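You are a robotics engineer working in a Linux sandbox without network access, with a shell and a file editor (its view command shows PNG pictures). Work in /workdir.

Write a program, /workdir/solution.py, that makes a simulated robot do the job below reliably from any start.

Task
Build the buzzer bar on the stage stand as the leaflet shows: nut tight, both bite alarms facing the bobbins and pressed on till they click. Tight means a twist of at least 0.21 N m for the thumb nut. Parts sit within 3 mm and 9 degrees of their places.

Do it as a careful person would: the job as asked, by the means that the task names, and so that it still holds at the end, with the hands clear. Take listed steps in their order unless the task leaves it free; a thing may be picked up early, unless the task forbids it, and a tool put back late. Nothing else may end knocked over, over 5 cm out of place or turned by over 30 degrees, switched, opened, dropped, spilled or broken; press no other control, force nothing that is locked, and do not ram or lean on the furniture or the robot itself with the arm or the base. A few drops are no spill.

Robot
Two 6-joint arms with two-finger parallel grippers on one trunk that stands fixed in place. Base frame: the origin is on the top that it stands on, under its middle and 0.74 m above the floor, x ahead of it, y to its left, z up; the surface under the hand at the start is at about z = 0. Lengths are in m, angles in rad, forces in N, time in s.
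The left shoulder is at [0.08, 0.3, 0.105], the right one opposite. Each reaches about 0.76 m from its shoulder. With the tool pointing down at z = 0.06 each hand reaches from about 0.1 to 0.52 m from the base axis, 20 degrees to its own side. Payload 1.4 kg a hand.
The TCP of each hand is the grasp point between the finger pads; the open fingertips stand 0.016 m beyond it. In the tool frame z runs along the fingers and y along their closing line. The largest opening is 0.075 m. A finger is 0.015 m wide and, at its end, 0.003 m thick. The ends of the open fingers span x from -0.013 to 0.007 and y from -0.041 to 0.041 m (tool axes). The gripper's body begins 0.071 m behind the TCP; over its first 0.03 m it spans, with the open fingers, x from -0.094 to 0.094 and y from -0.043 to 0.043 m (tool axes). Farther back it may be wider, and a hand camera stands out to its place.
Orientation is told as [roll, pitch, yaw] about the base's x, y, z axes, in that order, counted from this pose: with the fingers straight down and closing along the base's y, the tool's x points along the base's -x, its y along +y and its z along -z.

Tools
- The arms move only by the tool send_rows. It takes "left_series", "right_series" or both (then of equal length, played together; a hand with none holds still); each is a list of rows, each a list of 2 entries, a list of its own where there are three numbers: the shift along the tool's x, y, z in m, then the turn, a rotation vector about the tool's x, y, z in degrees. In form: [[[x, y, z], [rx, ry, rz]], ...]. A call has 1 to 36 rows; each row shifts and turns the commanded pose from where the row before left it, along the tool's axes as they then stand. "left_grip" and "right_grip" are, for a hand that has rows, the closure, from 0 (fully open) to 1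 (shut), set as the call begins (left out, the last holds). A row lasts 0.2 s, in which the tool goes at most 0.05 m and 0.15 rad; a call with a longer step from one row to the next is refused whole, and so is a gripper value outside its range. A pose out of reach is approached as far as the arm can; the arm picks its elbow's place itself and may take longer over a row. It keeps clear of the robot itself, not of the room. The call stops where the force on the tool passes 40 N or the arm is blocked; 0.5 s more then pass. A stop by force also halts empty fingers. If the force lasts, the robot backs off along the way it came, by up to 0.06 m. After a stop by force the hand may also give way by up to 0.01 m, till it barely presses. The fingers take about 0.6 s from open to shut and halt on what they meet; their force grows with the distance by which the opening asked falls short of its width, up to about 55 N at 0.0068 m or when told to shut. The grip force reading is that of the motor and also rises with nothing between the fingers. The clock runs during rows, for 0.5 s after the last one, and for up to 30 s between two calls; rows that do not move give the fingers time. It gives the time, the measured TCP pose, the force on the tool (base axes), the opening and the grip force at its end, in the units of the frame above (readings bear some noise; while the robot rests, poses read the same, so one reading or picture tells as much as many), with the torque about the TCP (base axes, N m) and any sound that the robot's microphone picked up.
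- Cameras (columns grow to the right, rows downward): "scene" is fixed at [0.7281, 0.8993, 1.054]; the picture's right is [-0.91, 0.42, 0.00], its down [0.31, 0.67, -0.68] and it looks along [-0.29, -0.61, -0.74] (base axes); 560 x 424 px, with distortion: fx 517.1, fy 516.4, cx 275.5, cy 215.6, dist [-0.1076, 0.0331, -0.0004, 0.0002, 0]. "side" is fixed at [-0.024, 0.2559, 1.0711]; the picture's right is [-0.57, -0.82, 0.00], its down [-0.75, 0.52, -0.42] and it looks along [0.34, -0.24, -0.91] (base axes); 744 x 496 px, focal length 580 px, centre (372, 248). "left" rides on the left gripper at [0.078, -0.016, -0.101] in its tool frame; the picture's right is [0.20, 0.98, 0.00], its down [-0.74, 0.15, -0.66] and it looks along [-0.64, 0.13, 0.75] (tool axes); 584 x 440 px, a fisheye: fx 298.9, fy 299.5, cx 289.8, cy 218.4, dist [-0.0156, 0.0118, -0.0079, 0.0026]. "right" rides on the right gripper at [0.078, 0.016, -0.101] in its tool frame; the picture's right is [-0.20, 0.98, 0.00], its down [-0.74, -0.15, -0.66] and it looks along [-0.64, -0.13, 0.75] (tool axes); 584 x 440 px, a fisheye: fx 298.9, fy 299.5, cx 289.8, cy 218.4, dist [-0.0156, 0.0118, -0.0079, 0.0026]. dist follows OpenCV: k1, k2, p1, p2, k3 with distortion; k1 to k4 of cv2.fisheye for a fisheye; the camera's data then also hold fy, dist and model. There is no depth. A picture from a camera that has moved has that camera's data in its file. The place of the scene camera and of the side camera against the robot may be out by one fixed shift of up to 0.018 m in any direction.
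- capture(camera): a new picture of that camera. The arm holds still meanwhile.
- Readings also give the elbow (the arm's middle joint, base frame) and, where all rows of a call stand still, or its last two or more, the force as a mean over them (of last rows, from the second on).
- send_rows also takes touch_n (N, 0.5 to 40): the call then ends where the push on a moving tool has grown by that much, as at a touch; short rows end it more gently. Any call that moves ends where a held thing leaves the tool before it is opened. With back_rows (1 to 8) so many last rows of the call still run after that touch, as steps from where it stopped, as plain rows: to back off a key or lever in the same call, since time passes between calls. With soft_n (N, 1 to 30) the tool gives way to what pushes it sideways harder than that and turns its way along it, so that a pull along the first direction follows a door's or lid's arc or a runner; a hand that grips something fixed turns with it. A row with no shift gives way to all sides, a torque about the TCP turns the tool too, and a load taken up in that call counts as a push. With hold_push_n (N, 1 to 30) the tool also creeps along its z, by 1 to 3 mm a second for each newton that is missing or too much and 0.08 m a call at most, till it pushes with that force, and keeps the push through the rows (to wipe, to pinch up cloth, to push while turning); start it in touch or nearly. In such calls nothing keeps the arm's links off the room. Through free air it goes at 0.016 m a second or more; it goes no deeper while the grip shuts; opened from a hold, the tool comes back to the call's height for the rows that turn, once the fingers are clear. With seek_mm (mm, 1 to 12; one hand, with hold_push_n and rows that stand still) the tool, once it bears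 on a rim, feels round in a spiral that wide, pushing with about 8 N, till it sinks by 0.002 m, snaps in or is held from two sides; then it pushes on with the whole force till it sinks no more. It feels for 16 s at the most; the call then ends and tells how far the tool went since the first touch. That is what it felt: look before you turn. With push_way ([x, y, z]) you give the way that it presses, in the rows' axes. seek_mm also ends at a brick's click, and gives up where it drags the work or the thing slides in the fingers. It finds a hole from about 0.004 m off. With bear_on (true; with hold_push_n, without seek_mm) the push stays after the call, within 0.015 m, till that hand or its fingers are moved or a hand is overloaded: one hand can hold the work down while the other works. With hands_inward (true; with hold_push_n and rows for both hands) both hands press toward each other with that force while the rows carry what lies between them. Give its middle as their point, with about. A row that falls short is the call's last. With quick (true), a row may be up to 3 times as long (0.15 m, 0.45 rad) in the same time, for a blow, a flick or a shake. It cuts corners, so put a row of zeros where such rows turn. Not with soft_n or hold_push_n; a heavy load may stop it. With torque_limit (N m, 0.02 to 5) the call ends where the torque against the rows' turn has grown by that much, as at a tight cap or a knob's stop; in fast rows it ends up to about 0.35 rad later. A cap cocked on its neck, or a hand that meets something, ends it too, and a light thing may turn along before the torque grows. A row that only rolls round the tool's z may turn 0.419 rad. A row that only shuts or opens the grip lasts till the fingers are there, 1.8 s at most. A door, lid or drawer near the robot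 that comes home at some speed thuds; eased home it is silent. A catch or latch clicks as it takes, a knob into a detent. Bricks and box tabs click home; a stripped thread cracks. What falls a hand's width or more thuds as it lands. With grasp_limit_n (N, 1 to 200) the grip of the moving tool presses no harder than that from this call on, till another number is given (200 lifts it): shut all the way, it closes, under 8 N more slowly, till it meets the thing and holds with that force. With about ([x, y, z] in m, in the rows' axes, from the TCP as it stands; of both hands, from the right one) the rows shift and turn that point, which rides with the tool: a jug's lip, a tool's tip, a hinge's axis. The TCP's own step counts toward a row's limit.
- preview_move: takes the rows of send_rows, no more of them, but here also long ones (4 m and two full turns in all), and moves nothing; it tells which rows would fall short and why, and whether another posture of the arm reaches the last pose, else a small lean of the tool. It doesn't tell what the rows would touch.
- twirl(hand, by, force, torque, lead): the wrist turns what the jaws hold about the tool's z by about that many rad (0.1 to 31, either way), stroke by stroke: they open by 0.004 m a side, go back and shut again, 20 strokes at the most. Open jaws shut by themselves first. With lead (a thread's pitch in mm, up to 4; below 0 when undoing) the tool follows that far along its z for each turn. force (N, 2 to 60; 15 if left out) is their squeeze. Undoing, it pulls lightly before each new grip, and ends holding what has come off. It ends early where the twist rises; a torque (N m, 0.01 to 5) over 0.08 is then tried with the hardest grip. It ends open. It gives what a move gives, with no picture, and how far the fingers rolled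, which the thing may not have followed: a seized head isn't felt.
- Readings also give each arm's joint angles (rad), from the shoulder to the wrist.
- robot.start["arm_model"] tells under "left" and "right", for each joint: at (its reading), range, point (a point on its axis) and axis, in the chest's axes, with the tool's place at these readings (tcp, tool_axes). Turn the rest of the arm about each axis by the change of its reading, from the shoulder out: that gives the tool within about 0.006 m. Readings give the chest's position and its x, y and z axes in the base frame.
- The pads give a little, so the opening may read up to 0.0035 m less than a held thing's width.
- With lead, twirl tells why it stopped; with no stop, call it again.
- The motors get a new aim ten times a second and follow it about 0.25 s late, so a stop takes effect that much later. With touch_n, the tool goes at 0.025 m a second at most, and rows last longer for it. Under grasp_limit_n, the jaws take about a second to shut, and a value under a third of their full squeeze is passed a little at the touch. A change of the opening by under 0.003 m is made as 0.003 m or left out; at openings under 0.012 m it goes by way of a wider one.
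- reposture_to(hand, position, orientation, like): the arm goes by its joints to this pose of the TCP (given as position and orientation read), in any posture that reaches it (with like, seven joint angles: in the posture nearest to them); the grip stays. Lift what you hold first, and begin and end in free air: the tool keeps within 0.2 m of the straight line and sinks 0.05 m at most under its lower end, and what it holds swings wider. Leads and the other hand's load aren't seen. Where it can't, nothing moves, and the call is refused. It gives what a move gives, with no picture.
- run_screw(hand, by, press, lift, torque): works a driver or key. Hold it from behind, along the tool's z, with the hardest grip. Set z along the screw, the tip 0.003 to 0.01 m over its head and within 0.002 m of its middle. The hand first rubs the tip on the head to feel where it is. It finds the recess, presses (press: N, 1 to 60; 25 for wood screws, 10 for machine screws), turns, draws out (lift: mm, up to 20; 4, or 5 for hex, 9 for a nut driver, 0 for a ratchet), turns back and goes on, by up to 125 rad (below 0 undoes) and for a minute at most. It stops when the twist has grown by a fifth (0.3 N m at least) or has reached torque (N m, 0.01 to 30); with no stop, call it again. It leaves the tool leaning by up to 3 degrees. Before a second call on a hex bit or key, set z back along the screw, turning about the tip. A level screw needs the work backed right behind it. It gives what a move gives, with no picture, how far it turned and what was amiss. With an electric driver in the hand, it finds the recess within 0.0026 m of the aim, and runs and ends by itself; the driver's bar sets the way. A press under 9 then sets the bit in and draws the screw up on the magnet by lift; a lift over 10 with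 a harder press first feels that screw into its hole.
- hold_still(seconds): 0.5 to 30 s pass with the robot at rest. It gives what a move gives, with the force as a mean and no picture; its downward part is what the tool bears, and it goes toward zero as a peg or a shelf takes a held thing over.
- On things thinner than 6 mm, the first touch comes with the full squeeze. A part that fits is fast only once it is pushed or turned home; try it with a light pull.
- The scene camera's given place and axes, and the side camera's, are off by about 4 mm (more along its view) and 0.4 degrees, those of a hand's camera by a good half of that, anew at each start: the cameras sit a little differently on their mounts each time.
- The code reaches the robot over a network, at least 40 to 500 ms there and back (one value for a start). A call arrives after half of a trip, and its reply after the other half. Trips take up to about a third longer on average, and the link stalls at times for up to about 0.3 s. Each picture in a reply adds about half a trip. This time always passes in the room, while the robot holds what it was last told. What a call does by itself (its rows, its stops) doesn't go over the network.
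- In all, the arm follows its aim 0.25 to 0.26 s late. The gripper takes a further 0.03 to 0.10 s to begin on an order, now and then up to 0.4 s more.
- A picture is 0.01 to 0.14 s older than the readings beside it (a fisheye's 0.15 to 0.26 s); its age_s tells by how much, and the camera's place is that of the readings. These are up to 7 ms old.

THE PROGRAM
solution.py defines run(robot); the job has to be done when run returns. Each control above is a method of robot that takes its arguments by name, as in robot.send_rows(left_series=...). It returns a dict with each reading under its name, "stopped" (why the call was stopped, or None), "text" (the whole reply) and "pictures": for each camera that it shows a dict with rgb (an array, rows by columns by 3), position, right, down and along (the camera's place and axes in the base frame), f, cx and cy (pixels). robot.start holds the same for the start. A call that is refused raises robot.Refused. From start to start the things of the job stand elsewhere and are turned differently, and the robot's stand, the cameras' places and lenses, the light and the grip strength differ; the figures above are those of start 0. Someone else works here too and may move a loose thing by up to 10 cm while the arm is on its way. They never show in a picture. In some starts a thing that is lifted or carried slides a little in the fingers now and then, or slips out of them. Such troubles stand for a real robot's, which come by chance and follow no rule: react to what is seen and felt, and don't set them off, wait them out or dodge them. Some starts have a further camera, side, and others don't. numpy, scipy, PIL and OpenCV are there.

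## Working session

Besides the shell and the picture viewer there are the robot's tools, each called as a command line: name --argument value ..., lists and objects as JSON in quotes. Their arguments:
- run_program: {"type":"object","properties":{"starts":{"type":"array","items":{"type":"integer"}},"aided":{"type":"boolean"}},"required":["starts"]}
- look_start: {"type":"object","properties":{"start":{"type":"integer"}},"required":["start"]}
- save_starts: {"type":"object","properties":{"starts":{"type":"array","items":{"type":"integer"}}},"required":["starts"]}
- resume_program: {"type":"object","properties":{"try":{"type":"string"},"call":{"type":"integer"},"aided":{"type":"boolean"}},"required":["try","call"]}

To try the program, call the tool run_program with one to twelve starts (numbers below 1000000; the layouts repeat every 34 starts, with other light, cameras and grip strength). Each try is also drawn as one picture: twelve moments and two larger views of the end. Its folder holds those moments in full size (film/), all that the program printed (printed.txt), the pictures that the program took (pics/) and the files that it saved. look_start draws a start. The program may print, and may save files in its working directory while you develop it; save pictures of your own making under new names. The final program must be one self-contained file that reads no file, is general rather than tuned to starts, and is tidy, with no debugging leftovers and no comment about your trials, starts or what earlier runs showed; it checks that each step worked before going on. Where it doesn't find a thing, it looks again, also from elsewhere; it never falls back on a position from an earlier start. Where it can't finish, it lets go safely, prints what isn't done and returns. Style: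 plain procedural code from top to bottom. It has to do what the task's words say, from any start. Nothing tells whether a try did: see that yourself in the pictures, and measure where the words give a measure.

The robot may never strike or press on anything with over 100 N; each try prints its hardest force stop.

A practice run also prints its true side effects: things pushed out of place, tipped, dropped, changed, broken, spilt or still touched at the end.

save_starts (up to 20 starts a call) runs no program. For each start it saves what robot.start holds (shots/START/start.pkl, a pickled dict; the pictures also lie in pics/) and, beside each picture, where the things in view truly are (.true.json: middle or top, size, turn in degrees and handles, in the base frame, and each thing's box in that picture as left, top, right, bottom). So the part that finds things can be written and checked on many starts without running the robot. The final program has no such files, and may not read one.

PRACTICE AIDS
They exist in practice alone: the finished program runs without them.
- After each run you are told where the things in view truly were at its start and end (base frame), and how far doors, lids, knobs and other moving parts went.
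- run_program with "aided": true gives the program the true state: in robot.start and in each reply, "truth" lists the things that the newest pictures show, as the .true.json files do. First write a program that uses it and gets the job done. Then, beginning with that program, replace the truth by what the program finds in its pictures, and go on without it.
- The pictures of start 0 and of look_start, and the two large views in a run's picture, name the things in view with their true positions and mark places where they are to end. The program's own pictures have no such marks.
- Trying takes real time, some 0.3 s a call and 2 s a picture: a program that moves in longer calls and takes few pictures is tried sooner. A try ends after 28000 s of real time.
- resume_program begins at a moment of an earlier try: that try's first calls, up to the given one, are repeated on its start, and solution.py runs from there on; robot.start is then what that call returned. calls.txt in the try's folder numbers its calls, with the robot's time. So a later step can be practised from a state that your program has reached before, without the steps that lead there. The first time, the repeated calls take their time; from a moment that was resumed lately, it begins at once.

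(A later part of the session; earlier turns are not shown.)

```bash
cd /workdir; cat src/d_edges.py src/e_world.py
```

```text
# ---------------------------------------------------------------- fitting a model to a picture

# Each paint against the table's colour: lightness, blueness and greenness, and how much they vary.
PAINT_TONE = np.array([[1.0, 0.0, 0.0], [0.2, 0.1, 0.0], [0.5, 0.3, 0.0], [1.0, 0.35, 0.0], [0.55, -0.7, -0.4],
                       [0.9, 1.3, -0.1], [0.7, -0.7, 0.25], [1.1, -0.3, 0.6], [1.45, 0.05, 0.05], [1.9, 0.7, 0.0],
                       [0.45, 0.25, 0.0]])
PAINT_SPREAD = np.array([[0.2, 0.05, 0.03], [0.1, 0.1, 0.03], [0.2, 0.15, 0.03], [0.7, 0.25, 0.05], [0.3, 0.3, 0.15],
                         [0.5, 0.5, 0.15], [0.5, 0.3, 0.1], [0.5, 0.4, 0.2], [0.2, 0.1, 0.06], [0.7, 0.4, 0.1],
                         [0.25, 0.15, 0.03]])
CHANNEL_GAIN = np.array([1.0, 1.3, 2.0], np.float32)


def pixel_rays(picture, step):
    rows, columns = picture["rgb"].shape[:2]
    grid = np.stack(np.meshgrid(np.arange(0, columns, step), np.arange(0, rows, step)), -1) + (step - 1) / 2
    return rays_of(picture, grid)


def make_view(picture, camera, blockers):
    """A picture's colours against the table's, and for each pixel how far the robot lets it see."""
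    rows, columns = picture["rgb"].shape[:2]
    rays = pixel_rays(picture, 4)
    ways = rays.reshape(-1, 3) @ camera[:3, :3].T
    free = np.minimum(cast(blockers, camera[:3, 3], ways)[0], 9).reshape(rays.shape[:2]).astype(np.float32)
    if picture.get("model") == "fisheye":
        free[rays[..., 2] < math.cos(1.0)] = 0
    small = cv2.resize(picture["rgb"], free.shape[::-1], interpolation=cv2.INTER_AREA).reshape(-1, 3).astype(np.float32)
    ground = camera[:2, 3] + ways[:, :2] * (camera[2, 3] / np.maximum(-ways[:, 2], 1e-3))[:, None]
    red, green, blue = small.T
    woody = (free.ravel() > 8) & (red > 1.1 * green) & (green > 1.08 * blue) & (blue > 0.33 * red) & (red > 30)
    near = woody & (np.linalg.norm(ground - [0.33, 0.08], axis=1) < 0.45)
    chosen = small[near] if near.sum() > 300 else small[woody] if woody.sum() > 50 else np.array([[130.0, 95.0, 65.0]])
    bright = chosen.sum(1)
    table = np.median(chosen / bright[:, None], axis=0) * np.median(bright)
    mix = np.array([[1, 1, 1], [-3, 0, 3], [-1.5, 3, -1.5]]) / 3 / table
    tone = cv2.transform(picture["rgb"].astype(np.float32), mix.astype(np.float32))
    free = cv2.resize(cv2.erode(free, np.ones((3, 3))), None, fx=4, fy=4, interpolation=cv2.INTER_NEAREST)
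    free = np.ascontiguousarray(free[:rows, :columns])
    free[:3] = free[-3:] = free[:, :3] = free[:, -3:] = 0
    return dict(picture=picture, tone=tone, free=free, blurred={})


def blurred(view, scale):
    scale = 0.7 * 1.5 ** round(math.log(max(scale, 0.7) / 0.7, 1.5))
    if scale not in view["blurred"]:
        view["blurred"][scale] = cv2.GaussianBlur(view["tone"], (0, 0), scale)
    return view["blurred"][scale]


def outline(view, shape, pose, others, most):
    """The edge samples that a model at this pose (in the camera's frame) should show, and what they should look like."""
    picture, axes = view["picture"], pose[:3, :3]
    at = carry(pose, shape["at"])
    first, second = (((shape[key] @ axes.T) * at).sum(1) < 0 for key in ("first", "second"))
    keep = np.flatnonzero(np.where(shape["kind"] == 1, first != second, first | second))
    pixel = project(picture, at[keep])
    along = (project(picture, at[keep] + 1e-4 * shape["way"][keep] @ axes.T) - pixel) / 1e-4
    length = np.linalg.norm(along, axis=1) * shape["length"][keep]
    stride = max(length.sum() / (2.5 * most), 2.0)
    some = np.flatnonzero(np.diff(np.floor(np.cumsum(length) / stride), prepend=0) > 0)
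    keep, pixel, across = keep[some], pixel[some], unit(along[some])[:, ::-1] * [1, -1]
    span = np.maximum(length[some], stride)
    distance = np.linalg.norm(at[keep], axis=1)
    rays = rays_of(picture, np.vstack([pixel, pixel - 1.5 * across, pixel + 1.5 * across]))
    depth, paint, which = (a.reshape(3, -1) for a in cast([(shape, pose)] + others, np.zeros(3), rays))
    hidden = (depth[0] < distance - 2 * MM) | ((depth[1:] < distance - 6 * MM) & (which[1:] > 0)).any(0)
    same, own = paint[1] == paint[2], shape["paint"][shape["owner"][keep]]
    thin = (which[1:] != 0).all(0)
    step = np.abs(np.minimum(depth[1], 9) - np.minimum(depth[2], 9)) > 3 * MM
    weight = np.where(same, np.where(own == PAINT["steel"], np.where(step, 0.5, 0.35), 0.15), 1.0)
    weight[same & np.isin(own, [PAINT["black"], PAINT["hand"]])] = 0
    dull = np.isin(paint[1:], [PAINT["black"], PAINT["grey"], PAINT["hand"]]).all(0)
    weight[dull & ~same] = 0.3
    weight[shape["kind"][keep] == 2] = 0.4
    shown = ~hidden & ~thin & (weight > 0)
    contrast = PAINT_TONE[paint[2]] - PAINT_TONE[paint[1]]
    sure = np.abs(contrast) > np.hypot(PAINT_SPREAD[paint[1]], PAINT_SPREAD[paint[2]])
    sign = np.where(sure, np.sign(contrast), 0)
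    loose = np.where(sure, 0, np.where(sure[:, 1:].any(1, keepdims=True), [0.45, 0.3, 0.3], [0.8, 0.6, 0.3]))
    fields = dict(index=keep, at=shape["at"][keep], across=across, weight=weight, span=span,
                  sign=(sign * CHANNEL_GAIN).astype(np.float32), loose=(loose * CHANNEL_GAIN).astype(np.float32))
    return {key: value[shown] for key, value in fields.items()}


def edge_strength(before, after, sign, loose):
    change = after - before
    wanted = np.maximum(change * sign, 0) + np.abs(change) * loose
    return np.sqrt((wanted * wanted).sum(-1)) / (0.35 + 0.5 * np.abs(before[..., 0] + after[..., 0]))


def moved(pose, steps):
    """Poses after small steps (n, 6): a shift, and a turn about the pose's origin, both in the outer frame's axes."""
    poses = np.tile(pose, (len(steps), 1, 1))
    poses[:, :3, :3] = Rotation.from_rotvec(steps[:, 3:]).as_matrix() @ pose[:3, :3]
    poses[:, :3, 3] += steps[:, :3]
    return poses


def pixel_slopes(picture, pose, points):
    """Pixels of a model's points and their derivatives (n, 2, 6) by a small step of the pose."""
    at = carry(pose, points)
    pixel = project(picture, at)
    by_shift = np.stack([(project(picture, at + 1e-5 * e) - pixel) / 1e-5 for e in np.eye(3)], -1)
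    return pixel, np.concatenate([by_shift, np.cross((at - pose[:3, 3])[:, None], by_shift)], -1)


def root_of(cov):
    values, vectors = np.linalg.eigh(cov)
    return vectors * np.sqrt(np.maximum(values, 1e-14))


def rate_poses(view, marks, poses, scale):
    """How well the picture's edges agree with the marks at each pose, from 0 to 1."""
    at = carry(poses, marks["at"]).astype(np.float32)
    pixel = project(view["picture"], at)
    image, reach = blurred(view, 0.6 * scale), marks["across"] * max(scale, 1.3)
    strength = edge_strength(sample(image, pixel - reach), sample(image, pixel + reach), marks["sign"], marks["loose"])
    seen = sample(view["free"], pixel) > np.linalg.norm(at, axis=-1)
    return np.where(seen, strength ** 2 / (strength ** 2 + 0.22 ** 2), 0.35) @ marks["weight"] / marks["weight"].sum()


def search_steps(view, marks, pose, root, rng):
    """The few best steps, in units of the prior's root, found from coarse to fine."""
    slopes = pixel_slopes(view["picture"], pose, marks["at"])[1] @ root
    values, vectors = np.linalg.eigh(np.einsum("nij,nik->jk", slopes, slopes) / len(slopes))
    spread = np.sqrt(np.maximum(values, 1e-9))
    if spread.max() < 1.5:
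        return [np.zeros(6)]
    size = np.ptp(project(view["picture"], carry(pose, marks["at"])), axis=0).max()
    scale = float(np.clip(spread.max() / 2.5, 1.5, np.clip(size / 14, 2, 7)))
    count = int(np.clip(8 * np.prod(np.maximum(1, 2 * spread / scale)), 150, 3000))
    tries = np.vstack([np.zeros(6), rng.normal(size=(count, 6)) * 1.3]) * np.where(spread > 0.4 * scale, 1, 0.2)
    while True:
        marks_won = rate_poses(view, marks, moved(pose, tries @ (root @ vectors).T), scale) - 0.004 * (tries ** 2).sum(1)
        best = []
        for k in np.argsort(-marks_won)[:200]:
            if len(best) < (6 if scale > 3 else 3) and all(np.linalg.norm((tries[k] - b) * spread) > 1.7 * scale for b in best):
                best.append(tries[k])
        if scale < 1.6:
            return [vectors @ b for b in best]
        reach = 1 / np.sqrt(1 + (spread / (0.7 * scale)) ** 2)
        tries = np.vstack([best] + [b + rng.normal(size=(70, 6)) * reach for b in best])
        scale = max(1.5, scale / 1.5)


def find_edges(view, marks, pose, reach):
    """For each mark: the places (pixels along its normal) and strengths of the edges near it, and its slopes."""
    pixel, slopes = pixel_slopes(view["picture"], pose, marks["at"])
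    across = marks["across"]
    places = np.arange(-reach - 1, reach + 1.25, 0.5)
    line = pixel[:, None] + places[:, None] * across[:, None]
    sideways = across[:, None, ::-1] * [1.3, -1.3]
    profile = sum(sample(blurred(view, 0.7), line + k * sideways) for k in (-1, 0, 1)) / 3
    before, after, sign, loose = profile[:, :-4], profile[:, 4:], marks["sign"][:, None], marks["loose"][:, None]
    strength = edge_strength(before, after, sign, loose)
    steep = strength * (0.35 + 0.5 * np.abs(before[..., 0] + after[..., 0]))
    a, b, c = steep[:, :-2], steep[:, 1:-1], steep[:, 2:]
    peak = (b > a) & (b >= c)
    places = places[3:-3] + np.where(peak, 0.25 * (a - c) / np.minimum(a - 2 * b + c, -1e-9), 0)
    distance = np.linalg.norm(carry(pose, marks["at"]), axis=1)
    seen = sample(view["free"], pixel) > distance
    return places, np.where(peak, strength[:, 1:-1], 0), np.einsum("ni,nij->nj", across, slopes), seen


def match_edges(places, strengths, expected, width):
    """Where each mark's edge most likely lies, and how surely."""
    power = strengths ** 2 / (strengths ** 2 + 0.25 ** 2) * np.maximum(strengths - 0.04, 0)
    odds = power * np.exp(-0.5 * ((places - expected[:, None]) / width) ** 2)
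    total = odds.sum(1) + 1e-12
    return (odds * places).sum(1) / total, total / (total + 0.012)


def polish(view, shape, pose, others, root, step):
    """Refines a step on the edges; tells the share of the edges found and what they say about the step."""
    for reach, widths in ((6, (2.5, 1.8, 1.3, 1.0)), (4, (1.2, 0.9, 0.8, 0.8))):
        now = moved(pose, (root @ step)[None])[0]
        marks = outline(view, shape, now, others, 350)
        if len(marks["at"]) < 8:
            return None
        places, strengths, slopes, seen = find_edges(view, marks, now, reach)
        slopes, start = slopes @ root, step
        worth = marks["weight"] * seen * np.minimum(marks["span"], 10)
        for width in widths:
            found, sure = match_edges(places, strengths, slopes @ (step - start), width)
            weights = worth * sure / 10 / 0.6 ** 2
            facts = slopes.T @ (slopes * weights[:, None])
            pull = slopes.T @ (weights * (found + slopes @ start))
            step = np.linalg.solve(facts + np.eye(6), pull)
    if worth.sum() < 12:
        return None
    share = worth @ sure / worth.sum()
    whole = marks["weight"] @ np.minimum(marks["span"], 10)
    return dict(step=step, facts=facts, pull=pull, share=share, length=worth.sum(), seen=worth.sum() / whole,
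                merit=(share - 0.5) * math.sqrt(worth.sum() / whole) - 0.004 * step @ step,
                pose=moved(pose, (root @ step)[None])[0])


def fit_model(view, shape, pose, others, root, rng):
    """The best fit of a model near a pose in the camera's frame; the root tells how far it may be off."""
    marks = outline(view, shape, pose, others, 90)
    if len(marks["at"]) < 8:
        return None
    fits = [polish(view, shape, pose, others, root, step) for step in search_steps(view, marks, pose, root, rng)]
    return max((fit for fit in fits if fit), key=lambda fit: fit["merit"], default=None)


# ---------------------------------------------------------------- telling paints apart

# Each paint's log lightness, blueness and greenness against the table near it, and how much they vary.
PAINT_HUE = np.array([[-0.05, 0.0, 0.0], [-1.9, 0.1, -0.02], [-1.0, 0.2, -0.02], [-0.25, 0.26, -0.04], [-0.9, -1.1, -0.5],
                      [-0.8, 1.1, -0.28], [-0.85, -0.87, 0.23], [0.0, -0.25, 0.45], [0.3, 0.02, 0.02], [0.6, 0.41, -0.07]])
PAINT_RANGE = np.array([[0.16, 0.05, 0.018], [0.65, 0.25, 0.06], [0.6, 0.22, 0.045], [0.55, 0.17, 0.035], [0.7, 0.45, 0.18],
                        [0.7, 0.4, 0.11], [0.45, 0.25, 0.08], [0.45, 0.22, 0.12], [0.13, 0.06, 0.018], [0.4, 0.09, 0.025]])


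def evidence(view):
    """For each paint, how strongly each pixel speaks for it (up to 1) or against it (down to -1)."""
    if "evidence" not in view:
        tone = blurred(view, 0.7)
        light = np.maximum(tone[..., 0], 0.02)
        hue = [np.log(light), tone[..., 1] / (light + 0.1), tone[..., 2] / (light + 0.1)]
        woody = np.float32((np.abs(hue[1]) < 0.1) & (np.abs(hue[0] + 0.3) < 0.9))
        small = [cv2.resize(a, None, fx=0.125, fy=0.125, interpolation=cv2.INTER_AREA) for a in (hue[0] * woody, woody)]
        ground = cv2.GaussianBlur(small[0], (0, 0), 6) / (cv2.GaussianBlur(small[1], (0, 0), 6) + 0.02)
        hue[0] = hue[0] - cv2.resize(ground, light.shape[::-1])
        odds = np.array([-sum(2.5 * np.log1p(((a - m) / (2 * s)) ** 2) + math.log(s) for a, m, s in zip(hue, mean.tolist(), spread.tolist()))
                         for mean, spread in zip(PAINT_HUE, PAINT_RANGE)])
        odds[0] = np.maximum(odds[0], odds[PAINT["wood"]] - 2)
        odds[STEEL] = np.maximum(odds[STEEL], odds[PAINT["paper"]] - 1)
        rival = np.maximum(odds[0], odds.max(0) - 3)
        view["evidence"] = np.clip((odds - rival) / 2, -1, 1)
        view["evidence"][0] = np.clip((odds[0] - odds[1:].max(0)) / 2, -1, 1)
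    return view["evidence"]


def agreement(view, shape, pose, others):
    """How well the colours agree, from -1 to 1, where a model at this pose (in the camera's frame) would show:
    over all of it, and on the paints that tell it from its like."""
    corners = project(view["picture"], carry(pose, shape["points"]))
    low, high = np.maximum(corners.min(0), 0), np.minimum(corners.max(0), np.array(view["free"].shape[::-1]) - 1)
    pixels = np.stack(np.meshgrid(*np.linspace(low, high, 48).T), -1).reshape(-1, 2)
    depth, paint, which = cast([(shape, pose)] + others, np.zeros(3), rays_of(view["picture"], pixels))
    shown = (which == 0) & (sample(view["free"], pixels) > depth)
    if shown.sum() < 12:
        return 0.0, 0.0
    columns, rows = np.round(pixels[shown]).astype(int).T
    marks, paint = evidence(view)[:, rows, columns], paint[shown]
    weights = np.bincount(paint)[paint] ** -0.5
    side = 1.0 * (paint == RED) - (paint == BLUE)
    colour = side @ (np.maximum(marks[RED], 0) - np.maximum(marks[BLUE], 0)) / (np.abs(side).sum() + 10)
    return weights @ marks[paint, np.arange(len(paint))] / weights.sum(), colour


# ---------------------------------------------------------------- what is known: one Kalman filter for arms and things
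# An arm's errors: joint offsets, its base, its tool, its camera, a wobble that changes as it moves, and sag.

OFFSET, BASE, TOOL, LENS, WOBBLE, SAG = (slice(k, k + 6) for k in range(0, 36, 6))
WOBBLE_SPREAD = np.r_[[0.6 * MM] * 3, [0.15 * DEG] * 3]
ARM_SPREAD = np.r_[np.array([0.7, 1.0, 1.0, 4.0, 3.0, 2.0]) * DEG, np.array([14, 14, 9]) * MM, [0.6 * DEG] * 3,
                   [1.5 * MM] * 3, [0.4 * DEG] * 3, [2.5 * MM] * 3, [0.5 * DEG] * 3, WOBBLE_SPREAD,
                   np.array([0.001, 0.3, 0.3, 0.5, 0.5, 0.001]) * DEG]


def new_world(robot):
    names = [name for name in KINDS for _ in range(2 if name in PAIRS else 1)] + ["nut"]
    size = len(ARM_SPREAD)
    things = [dict(KINDS[name], name=name, pose=None, holder=None, seat=None, sure=False, sights=0, last=0,
                   at=slice(2 * size + 6 * k, 2 * size + 6 * k + 6)) for k, name in enumerate(names)]
    arms = {}
    for k, hand in enumerate(HANDS):
        read = read_pose(robot.start, hand)
        arms[hand] = dict(hand=hand, error=np.zeros(size), at=slice(k * size, (k + 1) * size), aim=read, read=read,
                          q=joints_for(hand, read)[0], opening=robot.start[hand + "_grip_width"], load=None,
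                          offset=np.zeros(6), checks=0, mount=inv(read) @ camera_pose(robot.start["pictures"][hand]))
    return dict(robot=robot, rng=np.random.default_rng(1), arms=arms, things=things[:-1], probe=things[-1], reply=robot.start,
                looks=0, cov=np.diag(np.r_[ARM_SPREAD, ARM_SPREAD, np.zeros(6 * len(things))] ** 2))


def named(world, name):
    return [thing for thing in world["things"] if thing["name"] == name]


def true_joints(q, error):
    lean = np.cumsum(q[..., 1:4], -1)
    loads = np.stack([0 * q[..., 0], np.sin(lean[..., 0]), np.sin(lean[..., 1]), np.sin(lean[..., 2]),
                      np.sin(q[..., 4]), 0 * q[..., 0]], -1)
    return q + error[OFFSET] + error[SAG] * loads


def true_ends(hand, error):
    """What the errors put before and after the arm's own kinematics."""
    base = shift(*arm_base(hand))
    return base @ from_step(error[BASE]) @ inv(base), from_step(error[TOOL] + error[WOBBLE])


def frames_of(arm, q, error=None):
    """Where the links and the tool truly are when the joints read q."""
    error = arm["error"] if error is None else error
    before, after = true_ends(arm["hand"], error)
    frames = [before @ frame for frame in joint_frames(arm["hand"], true_joints(q, error))]
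    return frames[:6] + [frames[6] @ after]


def tool_of(arm, error=None):
    return frames_of(arm, arm["q"], error)[6]


def lens_of(arm, error=None):
    return arm["mount"] @ from_step((arm["error"] if error is None else error)[LENS])


def camera_of(arm, error=None):
    return tool_of(arm, error) @ lens_of(arm, error)


def joints_to(arm, tools):
    """The joint readings that truly put the tool at these poses, and how far they stay from their limits."""
    before, after = true_ends(arm["hand"], arm["error"])
    q = wanted = joints_for(arm["hand"], inv(before) @ tools @ inv(after))[0]
    for _ in range(2):
        q = q + wanted - true_joints(q, arm["error"])
    return q, np.minimum(q - JOINT_LOW, JOINT_HIGH - q).min(-1)


def pose_of(world, thing):
    return tool_of(world["arms"][thing["holder"]]) @ thing["pose"] if thing["holder"] else thing["pose"]


def adjoint(pose):
    """Turns a small step told in a pose's own frame into the same motion told in the outer frame."""
    axes = pose[:3, :3]
    return np.block([[axes, np.cross(pose[:3, 3], axes.T).T], [np.zeros((3, 3)), axes]])


def arm_twist(world, arm, frame_of):
    """How a frame on an arm moves (6 rows) with each of the filter's numbers."""
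    twist, back = np.zeros((6, len(world["cov"]))), inv(frame_of(arm))
    change = np.array([frame_of(arm, arm["error"] + 1e-6 * e) @ back for e in np.eye(len(ARM_SPREAD))]) / 1e-6
    twist[:, arm["at"]] = np.c_[change[:, :3, 3], change[:, 2, 1], change[:, 0, 2], change[:, 1, 0]].T
    return twist


def twist_of(world, thing):
    twist = np.zeros((6, len(world["cov"])))
    if thing["holder"]:
        twist = arm_twist(world, world["arms"][thing["holder"]], tool_of)
    twist[:, thing["at"]] = adjoint(pose_of(world, thing))
    return twist


def put(world, thing, pose, spread, axes, follows=None, holder=None):
    """Sets a thing's pose, in the room or in a hand. It shares the doubt of what it follows, and has a spread
    of its own along and about the axes of a given frame."""
    cov, at = world["cov"], thing["at"]
    rows = np.zeros((6, len(cov))) if follows is None else adjoint(inv(pose)) @ follows
    shared = rows @ cov
    cov[at], cov[:, at] = shared, shared.T
    cov[at, at] = shared @ rows.T
    thing.update(pose=pose, holder=holder, sure=True)
    loosen(world, thing, spread, axes)


def loosen(world, thing, spread, axes):
    root = adjoint(inv(thing["pose"]) @ axes) * spread
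    root[5] *= thing["turns"] < 8
    world["cov"][thing["at"], thing["at"]] += root @ root.T


def doubt_of(world, thing):
    """How far, roughly, a thing's place may be off."""
    return math.sqrt(np.trace(world["cov"][thing["at"], thing["at"]][:3, :3]))


def learn(world, rows, facts, pull):
    """The filter's update, from what was learnt about some combinations (rows) of its numbers."""
    cov = world["cov"]
    shared = cov @ rows.T
    gain = shared @ np.linalg.inv(np.eye(len(rows)) + facts @ rows @ shared)
    change = gain @ pull
    cov -= gain @ facts @ shared.T
    cov[:] = (cov + cov.T) / 2
    for arm in world["arms"].values():
        arm["error"] = arm["error"] + change[arm["at"]]
    for thing in world["things"] + [world["probe"]]:
        if thing["pose"] is not None:
            thing["pose"] = thing["pose"] @ from_step(change[thing["at"]])


def note_pose(world, arm, read):
    """Takes in a new reading of the tool's pose. The farther the arm went, the less is left of its old wobble."""
    q = joints_for(arm["hand"], read)[0]
    travel = np.abs(q - arm["q"]).max()
    keep = math.exp(-travel / 0.4 - min(travel / 0.03, 0.15))
    at = np.arange(len(world["cov"]))[arm["at"]][WOBBLE]
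    world["cov"][at] *= keep
    world["cov"][:, at] *= keep
    world["cov"][at, at] += (1 - keep ** 2) * WOBBLE_SPREAD ** 2
    arm["error"][WOBBLE] *= keep
    arm.update(read=read, q=q)


def arm_bodies(arm, q=None, opening=None):
    frames = frames_of(arm, arm["q"] if q is None else q)
    return list(zip(LINKS, frames)) + hand_bodies(arm["hand"], frames[6], arm["opening"] if opening is None else opening)
```

```bash
cd /workdir; cat src/f_motion.py src/g_look.py src/h_track.py
```

```text
# ---------------------------------------------------------------- keeping clear

FAR = 0.05
WIDE = 0.02


def hulls(bodies):
    """The hulls of (shape, pose, padding) triples, gathered in one frame."""
    corners, walls, pads = [], [], []
    for shape, pose, pad in bodies:
        corners.append(carry(pose, shape["corners"]))
        walls.append((shape["walls"] * [1, 1, 1, -1]) @ inv(pose))
        pads.append(np.full(len(shape["radius"]), pad))
    return dict(corners=np.vstack(corners), walls=np.vstack(walls), pads=np.concatenate(pads))


def joined(*scenes):
    return {key: np.concatenate([scene[key] for scene in scenes]) for key in scenes[0]}


def gaps(shape, poses, scene):
    """For each pose of a shape, a lower bound on its distance from the hulls of a scene, up to FAR."""
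    walls, least = scene["walls"], np.full(len(poses), FAR)
    middles = carry(poses, shape["middle"]).astype(np.float32)
    heights = (middles.reshape(-1, 3) @ walls[:, k, :3].T.astype(np.float32) + walls[:, k, 3].astype(np.float32)
               for k in range(6))
    apart = functools.reduce(np.maximum, heights).reshape(len(poses), -1, len(walls))
    which, own, other = np.nonzero(apart < shape["radius"][:, None] + scene["pads"] + FAR)
    planes = walls[other] @ poses[which]
    first = (planes[..., :3] @ shape["corners"][own].transpose(0, 2, 1)).min(2) + planes[..., 3]
    planes = (shape["walls"][own] * [1, 1, 1, -1]) @ inv(poses)[which]
    second = (planes[..., :3] @ scene["corners"][other].transpose(0, 2, 1)).min(2) + planes[..., 3]
    np.minimum.at(least, which, np.maximum(first.max(1), second.max(1)) - scene["pads"][other])
    return least


def heights(shape, poses):
    return (poses[:, 2, :3] @ shape["points"].T).min(1) + poses[:, 2, 3]


OWN_ARM = hulls([(LINKS[1], np.eye(4), 0.01), (LINKS[0], np.eye(4), 0.01)])
UNSEEN = {"leaflet": model([block("table", 330, 900, -700, 600, 0, 270, edges=False)]),
          "ears": model([block("table", 0, 900, -700, 700, 0, 120, edges=False)])}


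def scene_for(world, arm, without=(), other_arm=True, more=()):
    """All that an arm has to keep clear of, with room left for the tall things that are not found yet."""
    bodies = [(FIXTURES, np.eye(4), 0.0), *more]
    for thing in world["things"]:
        if thing["pose"] is None:
            bodies += [(UNSEEN[thing["name"]], np.eye(4), 0.0)] if thing["name"] in UNSEEN else []
        elif thing["name"] == "leaflet":
            bodies += [(shape, thing["pose"], 0.008) for shape in (thing["shape"], WALL)]
        elif thing["holder"] != arm["hand"] and not any(thing is other for other in without):
            bodies.append((thing["shape"], pose_of(world, thing), 0.0))
    for other in world["arms"].values():
        if other is not arm and other_arm:
            bodies += [(shape, pose, 0.025) for shape, pose in arm_bodies(other)]
    return hulls(bodies)


def room(arm, q, scene, opening=None, load=None, floor=0.002):
    """How much room is left round the arm, and round a (shape, pose) that it carries, at joint readings (n, 6).
    For the fingers and the load, the table counts as lying lower by the floor."""
    bodies = arm_bodies(arm, q, opening)
    upper_arm, tool = inv(bodies[1][1]), bodies[-1][1]
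    least = [gaps(shape, poses, scene) - 0.008 for shape, poses in bodies[2:5]]
    for shape, poses in bodies[5:] + ([(load[0], tool @ load[1])] if load else []):
        least += [gaps(shape, poses, scene), heights(shape, poses) + floor, gaps(shape, upper_arm @ poses, OWN_ARM)]
    return np.min(least + [heights(*bodies[3]), heights(*bodies[7])], axis=0)


def load_of(arm):
    return (arm["load"]["shape"], arm["load"]["pose"]) if arm["load"] else None


def travel(arm, q):
    """How far the hand has swept at each of a row of joint readings."""
    points = carry(tool_at(arm["hand"], q), [[0, 0, 0.02], [0.09, 0, -0.1], [-0.1, 0, -0.07]])
    return np.r_[0, np.cumsum(np.linalg.norm(np.diff(points, axis=0), axis=2).max(1))]


def through(arm, corners):
    """Joint readings at small steps along straight lines through the corners."""
    legs = [np.linspace(a, b, 2 + int(travel(arm, np.linspace(a, b, 6))[-1] / 0.012))[1:] for a, b in zip(corners, corners[1:])]
    return np.vstack([corners[0]] + legs)


def route(world, arm, goal, scene, opening):
    """A free way through the joints' space, with the room at each of its points; None if none is found."""
    rng, ends = world["rng"], np.array([arm["q"], goal])
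    spare = room(arm, ends, scene, opening, load_of(arm))
    tools = frames_of(arm, ends)[6]
    for attempt in range(150):
        corners, wild = list(ends), min(attempt / 50, 1)
        if attempt:
            lifts = rng.normal(size=(2, 3)) * [0.05, 0.05, 0] * wild + np.outer(rng.uniform(0.3, 1, 2), UP) * (0.07 + 0.25 * wild)
            vias = joints_to(arm, np.array([shift(*lift) @ tool for lift, tool in zip(lifts, tools)]))[0]
            vias = np.clip(vias + rng.normal(size=(2, 6)) * 0.15 * wild ** 2, JOINT_LOW + 0.05, JOINT_HIGH - 0.05)
            corners[1:1] = [vias, vias[:1], vias[1:], vias][attempt % 4]
        way = through(arm, corners)
        gone = travel(arm, way)
        needed = np.minimum(spare[0] + 0.2 * np.maximum(gone - 0.02, 0), spare[1] + 0.2 * np.maximum(gone[-1] - gone - 0.02, 0))
        needed = np.minimum(needed - 0.002, WIDE * (1 - attempt / 300))
        if (room(arm, way[::4], scene, opening, load_of(arm)) >= needed[::4]).all():
            left = room(arm, way, scene, opening, load_of(arm))
            if (left >= needed).all():
                return way, left
    return None


# ---------------------------------------------------------------- moving

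STILL = [[0, 0, 0], [0, 0, 0]]


def take_reply(world, reply):
    world["reply"] = reply
    for hand, arm in world["arms"].items():
        note_pose(world, arm, read_pose(reply, hand))
        arm["opening"] = reply[hand + "_grip_width"]
    return reply


def halted(reply):
    return bool(reply["stopped"]) or any("out of reach" in key for key in reply)


def send(world, arm, aims, opening=None, rest=1, **more):
    """Commands the tool through these poses, as they are read. Tells whether it went all the way."""
    rows = []
    for aim in aims:
        step = to_step(inv(arm["aim"]) @ aim)
        for left in range(1 + int(max(np.linalg.norm(step[:3]) / 0.049, np.linalg.norm(step[3:]) / 0.147)), 0, -1):
            step = to_step(inv(arm["aim"]) @ aim) / left
            rows.append([step[:3].tolist(), np.degrees(step[3:]).tolist()])
            arm["aim"] = arm["aim"] @ from_step(step)
    rows += [STILL] * rest
    if opening is not None:
        more[arm["hand"] + "_grip"] = float(np.clip(1 - opening / OPEN, 0, 1))
    for first in range(0, len(rows), 36):
        reply = take_reply(world, world["robot"].send_rows(**{arm["hand"] + "_series": rows[first:first + 36]}, **more))
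        if halted(reply):
            arm.update(aim=arm["read"], offset=np.zeros(6))
            LOG("HALT", reply["text"])
            return False
    return True


def follow(world, arm, way, left, opening=None):
    """Sends a way in rows that are the shorter, the less room there is."""
    tools = tool_at(arm["hand"], way)
    turns = Rotation.from_matrix((inv(tools[:-1]) @ tools[1:])[:, :3, :3]).magnitude()
    shares = np.max([np.linalg.norm(np.diff(tools[:, :3, 3], axis=0), axis=1) / 0.047, turns / 0.14,
                     np.diff(travel(arm, way)) / (0.014 + np.maximum(left[1:], 0))], axis=0)
    time = np.r_[0, np.cumsum(shares)]
    ticks = np.linspace(0, time[-1], 2 + int(time[-1]))[1:]
    q = np.stack([np.interp(ticks, time, column) for column in way.T], -1)
    arm["offset"] = np.zeros(6)
    return send(world, arm, tool_at(arm["hand"], q), opening, rest=2)


def go(world, arm, goal, opening=None):
    """Moves an arm to joint readings through free air, and sets its opening on the way."""
    widest = None if opening is None else max(opening, arm["opening"])
    found = route(world, arm, goal, scene_for(world, arm), widest)
    return found is not None and follow(world, arm, *found, opening)


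def glide(world, arm, tool, trim=0.0, pace=0.005, rest=1, **more):
    """Moves the tool straight to a true pose. The trim is the share of the present gap between command and reading
    that the command makes up for from now on."""
    arm["offset"] = arm["offset"] + trim * (to_step(inv(arm["read"]) @ arm["aim"]) - arm["offset"])
    q = np.clip(joints_to(arm, tool)[0], JOINT_LOW + 0.005, JOINT_HIGH - 0.005)
    step = to_step(inv(arm["aim"]) @ tool_at(arm["hand"], q) @ from_step(arm["offset"]))
    count = 1 + int(max(np.linalg.norm(step[:3]), 0.06 * np.linalg.norm(step[3:])) / pace)
    return send(world, arm, [arm["aim"] @ from_step(step * (k + 1) / count) for k in range(count)], rest=rest, **more)


# ---------------------------------------------------------------- choosing where to look from

CELLS = np.array([(x, y, 0.01) for x in np.arange(0, 0.75, 0.035) for y in np.arange(-0.56, 0.65, 0.035)])


def robot_bodies(world):
    return [(FIXTURES, np.eye(4))] + [body for arm in world["arms"].values() for body in arm_bodies(arm)]


def view_from(world, arm, picture):
    """Prepares a hand camera's picture that was taken where the arm now stands."""
    note_pose(world, arm, camera_pose(picture) @ inv(arm["mount"]))
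    camera = camera_of(arm)
    view = make_view(picture, camera, robot_bodies(world))
    view.update(arm=arm, twist=arm_twist(world, arm, camera_of))
    return view


def snap(world, arm):
    return view_from(world, arm, world["robot"].capture(camera=arm["hand"])["pictures"][arm["hand"]])


def sight_mask(world, arm):
    """Where in its pictures a hand camera sees past its own open fingers."""
    if "mask" not in arm:
        picture = world["robot"].start["pictures"][arm["hand"]]
        free = make_view(picture, arm["mount"], hand_bodies(arm["hand"], np.eye(4), OPEN))["free"]
        arm.update(picture=picture, mask=cv2.erode(np.float32(free > 1), np.ones((25, 25))))
    return arm["picture"], arm["mask"]


def sharpness(world, arm, cameras, points, enough):
    """How well each camera pose shows each point, from 0 to 1; nearer than a certain distance adds nothing."""
    picture, mask = sight_mask(world, arm)
    at = carry(inv(cameras), points).astype(np.float32)
    distance = np.linalg.norm(at, axis=-1)
    steep = np.clip((cameras[:, None, 2, 3] - points[:, 2]) / distance / 0.65, 0, 1)
    return sample(mask, project(picture, at)) * np.minimum(enough / distance, 1) ** 2 * steep


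def unhidden(world, arm, camera, points):
    """Which of the points no other thing hides from a camera."""
    bodies = [(t["shape"], pose_of(world, t)) for t in world["things"] if t["pose"] is not None and not t["holder"]]
    bodies += [body for other in world["arms"].values() if other is not arm for body in arm_bodies(other)]
    toward = points - camera[:3, 3]
    return cast(bodies + [(FIXTURES, np.eye(4))], camera[:3, 3], unit(toward))[0] > np.linalg.norm(toward, axis=1) - 0.05


def viewpoints(world, arm, points, worth, distances, count=1500):
    """Random joint readings from which a hand camera sees some of the points."""
    rng = world["rng"]
    picture, mask = sight_mask(world, arm)
    targets = points[rng.choice(len(points), count, p=worth / worth.sum())]
    toward = targets - arm_base(arm["hand"])
    tools = (rot_z(np.arctan2(toward[:, 1], toward[:, 0])) @ rot_y(math.pi - rng.uniform(-0.2, 1.0, count))
             @ rot_x(rng.normal(0, 0.35, count)) @ rot_z(rng.uniform(-2, 2, count)))
    cameras = tools @ lens_of(arm)
    pixels = np.argwhere(mask[:, 120:-120] > 0)[:, ::-1] + [120.0, 0]
    rays = rays_of(picture, pixels[rng.integers(len(pixels), size=count)]) * rng.uniform(*distances, (count, 1))
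    tools[:, :3, 3] = targets - np.einsum("nij,nj->ni", cameras[:, :3, :3], rays) - cameras[:, :3, 3]
    q, margin = joints_to(arm, tools)
    return q[margin > 0.08]


def go_look(world, arms, points, gain, distances):
    """Takes one of the arms to where it sees best. The gain tells what a view of the points, as sharp as given, is worth."""
    offers = []
    for arm in arms:
        q = viewpoints(world, arm, points, gain(np.ones(len(points))) + 1e-9, distances)
        if len(q):
            cameras = frames_of(arm, q)[6] @ lens_of(arm)
            sharp = sharpness(world, arm, cameras, points, distances[0])
            effort = 1 + 0.1 * np.abs(q - arm["q"]).max(1)
            best = np.argsort(-gain(sharp).sum(1) / effort)[:200]
            best = best[room(arm, q[best], scene_for(world, arm), OPEN) > WIDE][:8]
            offers += [(gain(sharp[k] * unhidden(world, arm, cameras[k], points)).sum() / effort[k], arm, q[k]) for k in best]
    for worth, arm, q in sorted(offers, key=lambda offer: -offer[0])[:4]:
        if worth > 0 and go(world, arm, q, OPEN):
            return arm
    return None


def rise(world, arm):
    """Lifts a hand straight up from where it stands at the start, and draws it in high above the things."""
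    tool = tool_at(arm["hand"], arm["q"])
    swing = rot_z(arm["q"][0])
    lean = [shift(*tool[:3, 3] + UP * up) @ swing @ rot_y(-pitch) @ inv(swing) @ shift(*-tool[:3, 3]) @ tool
            for up, pitch in ((0.03, 0.08), (0.07, 0.25), (0.13, 0.45))]
    corners = [arm["q"], *joints_for(arm["hand"], np.array(lean))[0]]
    corners += [np.r_[arm["q"][0], PARKED[1:]], parked(arm)]
    way = through(arm, corners)
    return follow(world, arm, way, np.full(len(way), 0.03), OPEN)


PARKED = np.array([0.25, -0.5, 1.65, 1.4, 0.0, 0.0])


def parked(arm):
    return PARKED * [-SIDE[arm["hand"]], 1, 1, 1, 1, 1]


def make_way(world, arm, tools):
    """Parks the other arm where it leaves room for this one at some tool poses."""
    other = next(other for other in world["arms"].values() if other is not arm)
    bodies = [(shape, pose, 0.0) for q in joints_to(arm, np.array(tools))[0] for shape, pose in arm_bodies(arm, q)]
    spots = np.array([np.r_[swing * SIDE[other["hand"]], PARKED[1:]] for swing in (0.7, 1.1, 0.3, 1.5, -0.1, -0.5)])
    spare = room(other, spots, joined(scene_for(world, other, other_arm=False), hulls(bodies)))
    for k in np.argsort(-np.round(spare, 2), kind="stable")[:3]:
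        if np.abs(spots[k] - other["q"]).max() < 0.06 or go(world, other, spots[k]):
            return True
    return False


# ---------------------------------------------------------------- keeping track of things that are known

def others_before(world, camera, thing):
    return [(other["shape"], inv(camera) @ pose_of(world, other)) for other in world["things"]
            if other["sure"] and other is not thing]


def showing(world, view, thing):
    """Which share of a thing lies in the free part of a picture, and how large it looks (pixels)."""
    at = carry(inv(camera_of(view["arm"])) @ pose_of(world, thing), thing["shape"]["at"][::7])
    pixels = project(view["picture"], at)
    free = sample(view["free"], pixels) > np.linalg.norm(at, axis=1)
    return free.mean(), np.ptp(pixels[free], axis=0).max() if free.any() else 0.0


def measure(world, view, shape, pose, twist, others, slack):
    """Fits a model to a picture, as far from its pose as the filter allows, and prepares the filter's lesson."""
    camera = camera_of(view["arm"])
    local = inv(camera) @ pose
    rows = adjoint(inv(camera @ shift(*local[:3, 3]))) @ (twist - view["twist"])
    middle = carry(local, [shape["centre"]])[0]
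    pixel = np.linalg.norm(middle) / view["picture"]["f"]
    blur = 0.35 * pixel / shape["size"]
    noise = np.diag([0.3 * pixel + slack[0]] * 3 + [blur + slack[1]] * 3) ** 2
    noise[:3, :3] += blur ** 2 * np.outer(middle, middle)
    lever = adjoint(shift(*middle - local[:3, 3]))
    noise = lever @ noise @ lever.T
    root = root_of(rows @ world["cov"] @ rows.T + noise)
    fit = fit_model(view, shape, local, others, root, world["rng"])
    if fit:
        whiten = np.linalg.inv(root)
        soften = np.linalg.inv(3 * np.eye(6) + fit["facts"] @ whiten @ noise @ whiten.T)
        fit.update(lesson=(whiten @ rows, soften @ fit["facts"], soften @ fit["pull"]))
    return fit


def sight(world, view, thing):
    others = others_before(world, camera_of(view["arm"]), thing)
    fit = measure(world, view, thing["shape"], pose_of(world, thing), twist_of(world, thing), others, thing["slack"])
    if fit:
        fit["agreement"], fit["colour"] = agreement(view, thing["shape"], fit["pose"], others)
    return fit


def check_fingers(world, view):
    """Learns how the camera sits on the hand, from where it sees the open fingers."""
    arm = view["arm"]
    whole = dict(view, free=np.full_like(view["free"], 9))
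    fit = measure(world, whole, OPEN_TIPS, tool_of(arm), arm_twist(world, arm, tool_of), [], (0.0, DEG))
    if fit and fit["share"] > 0.4:
        learn(world, *fit["lesson"])
    return fit
```

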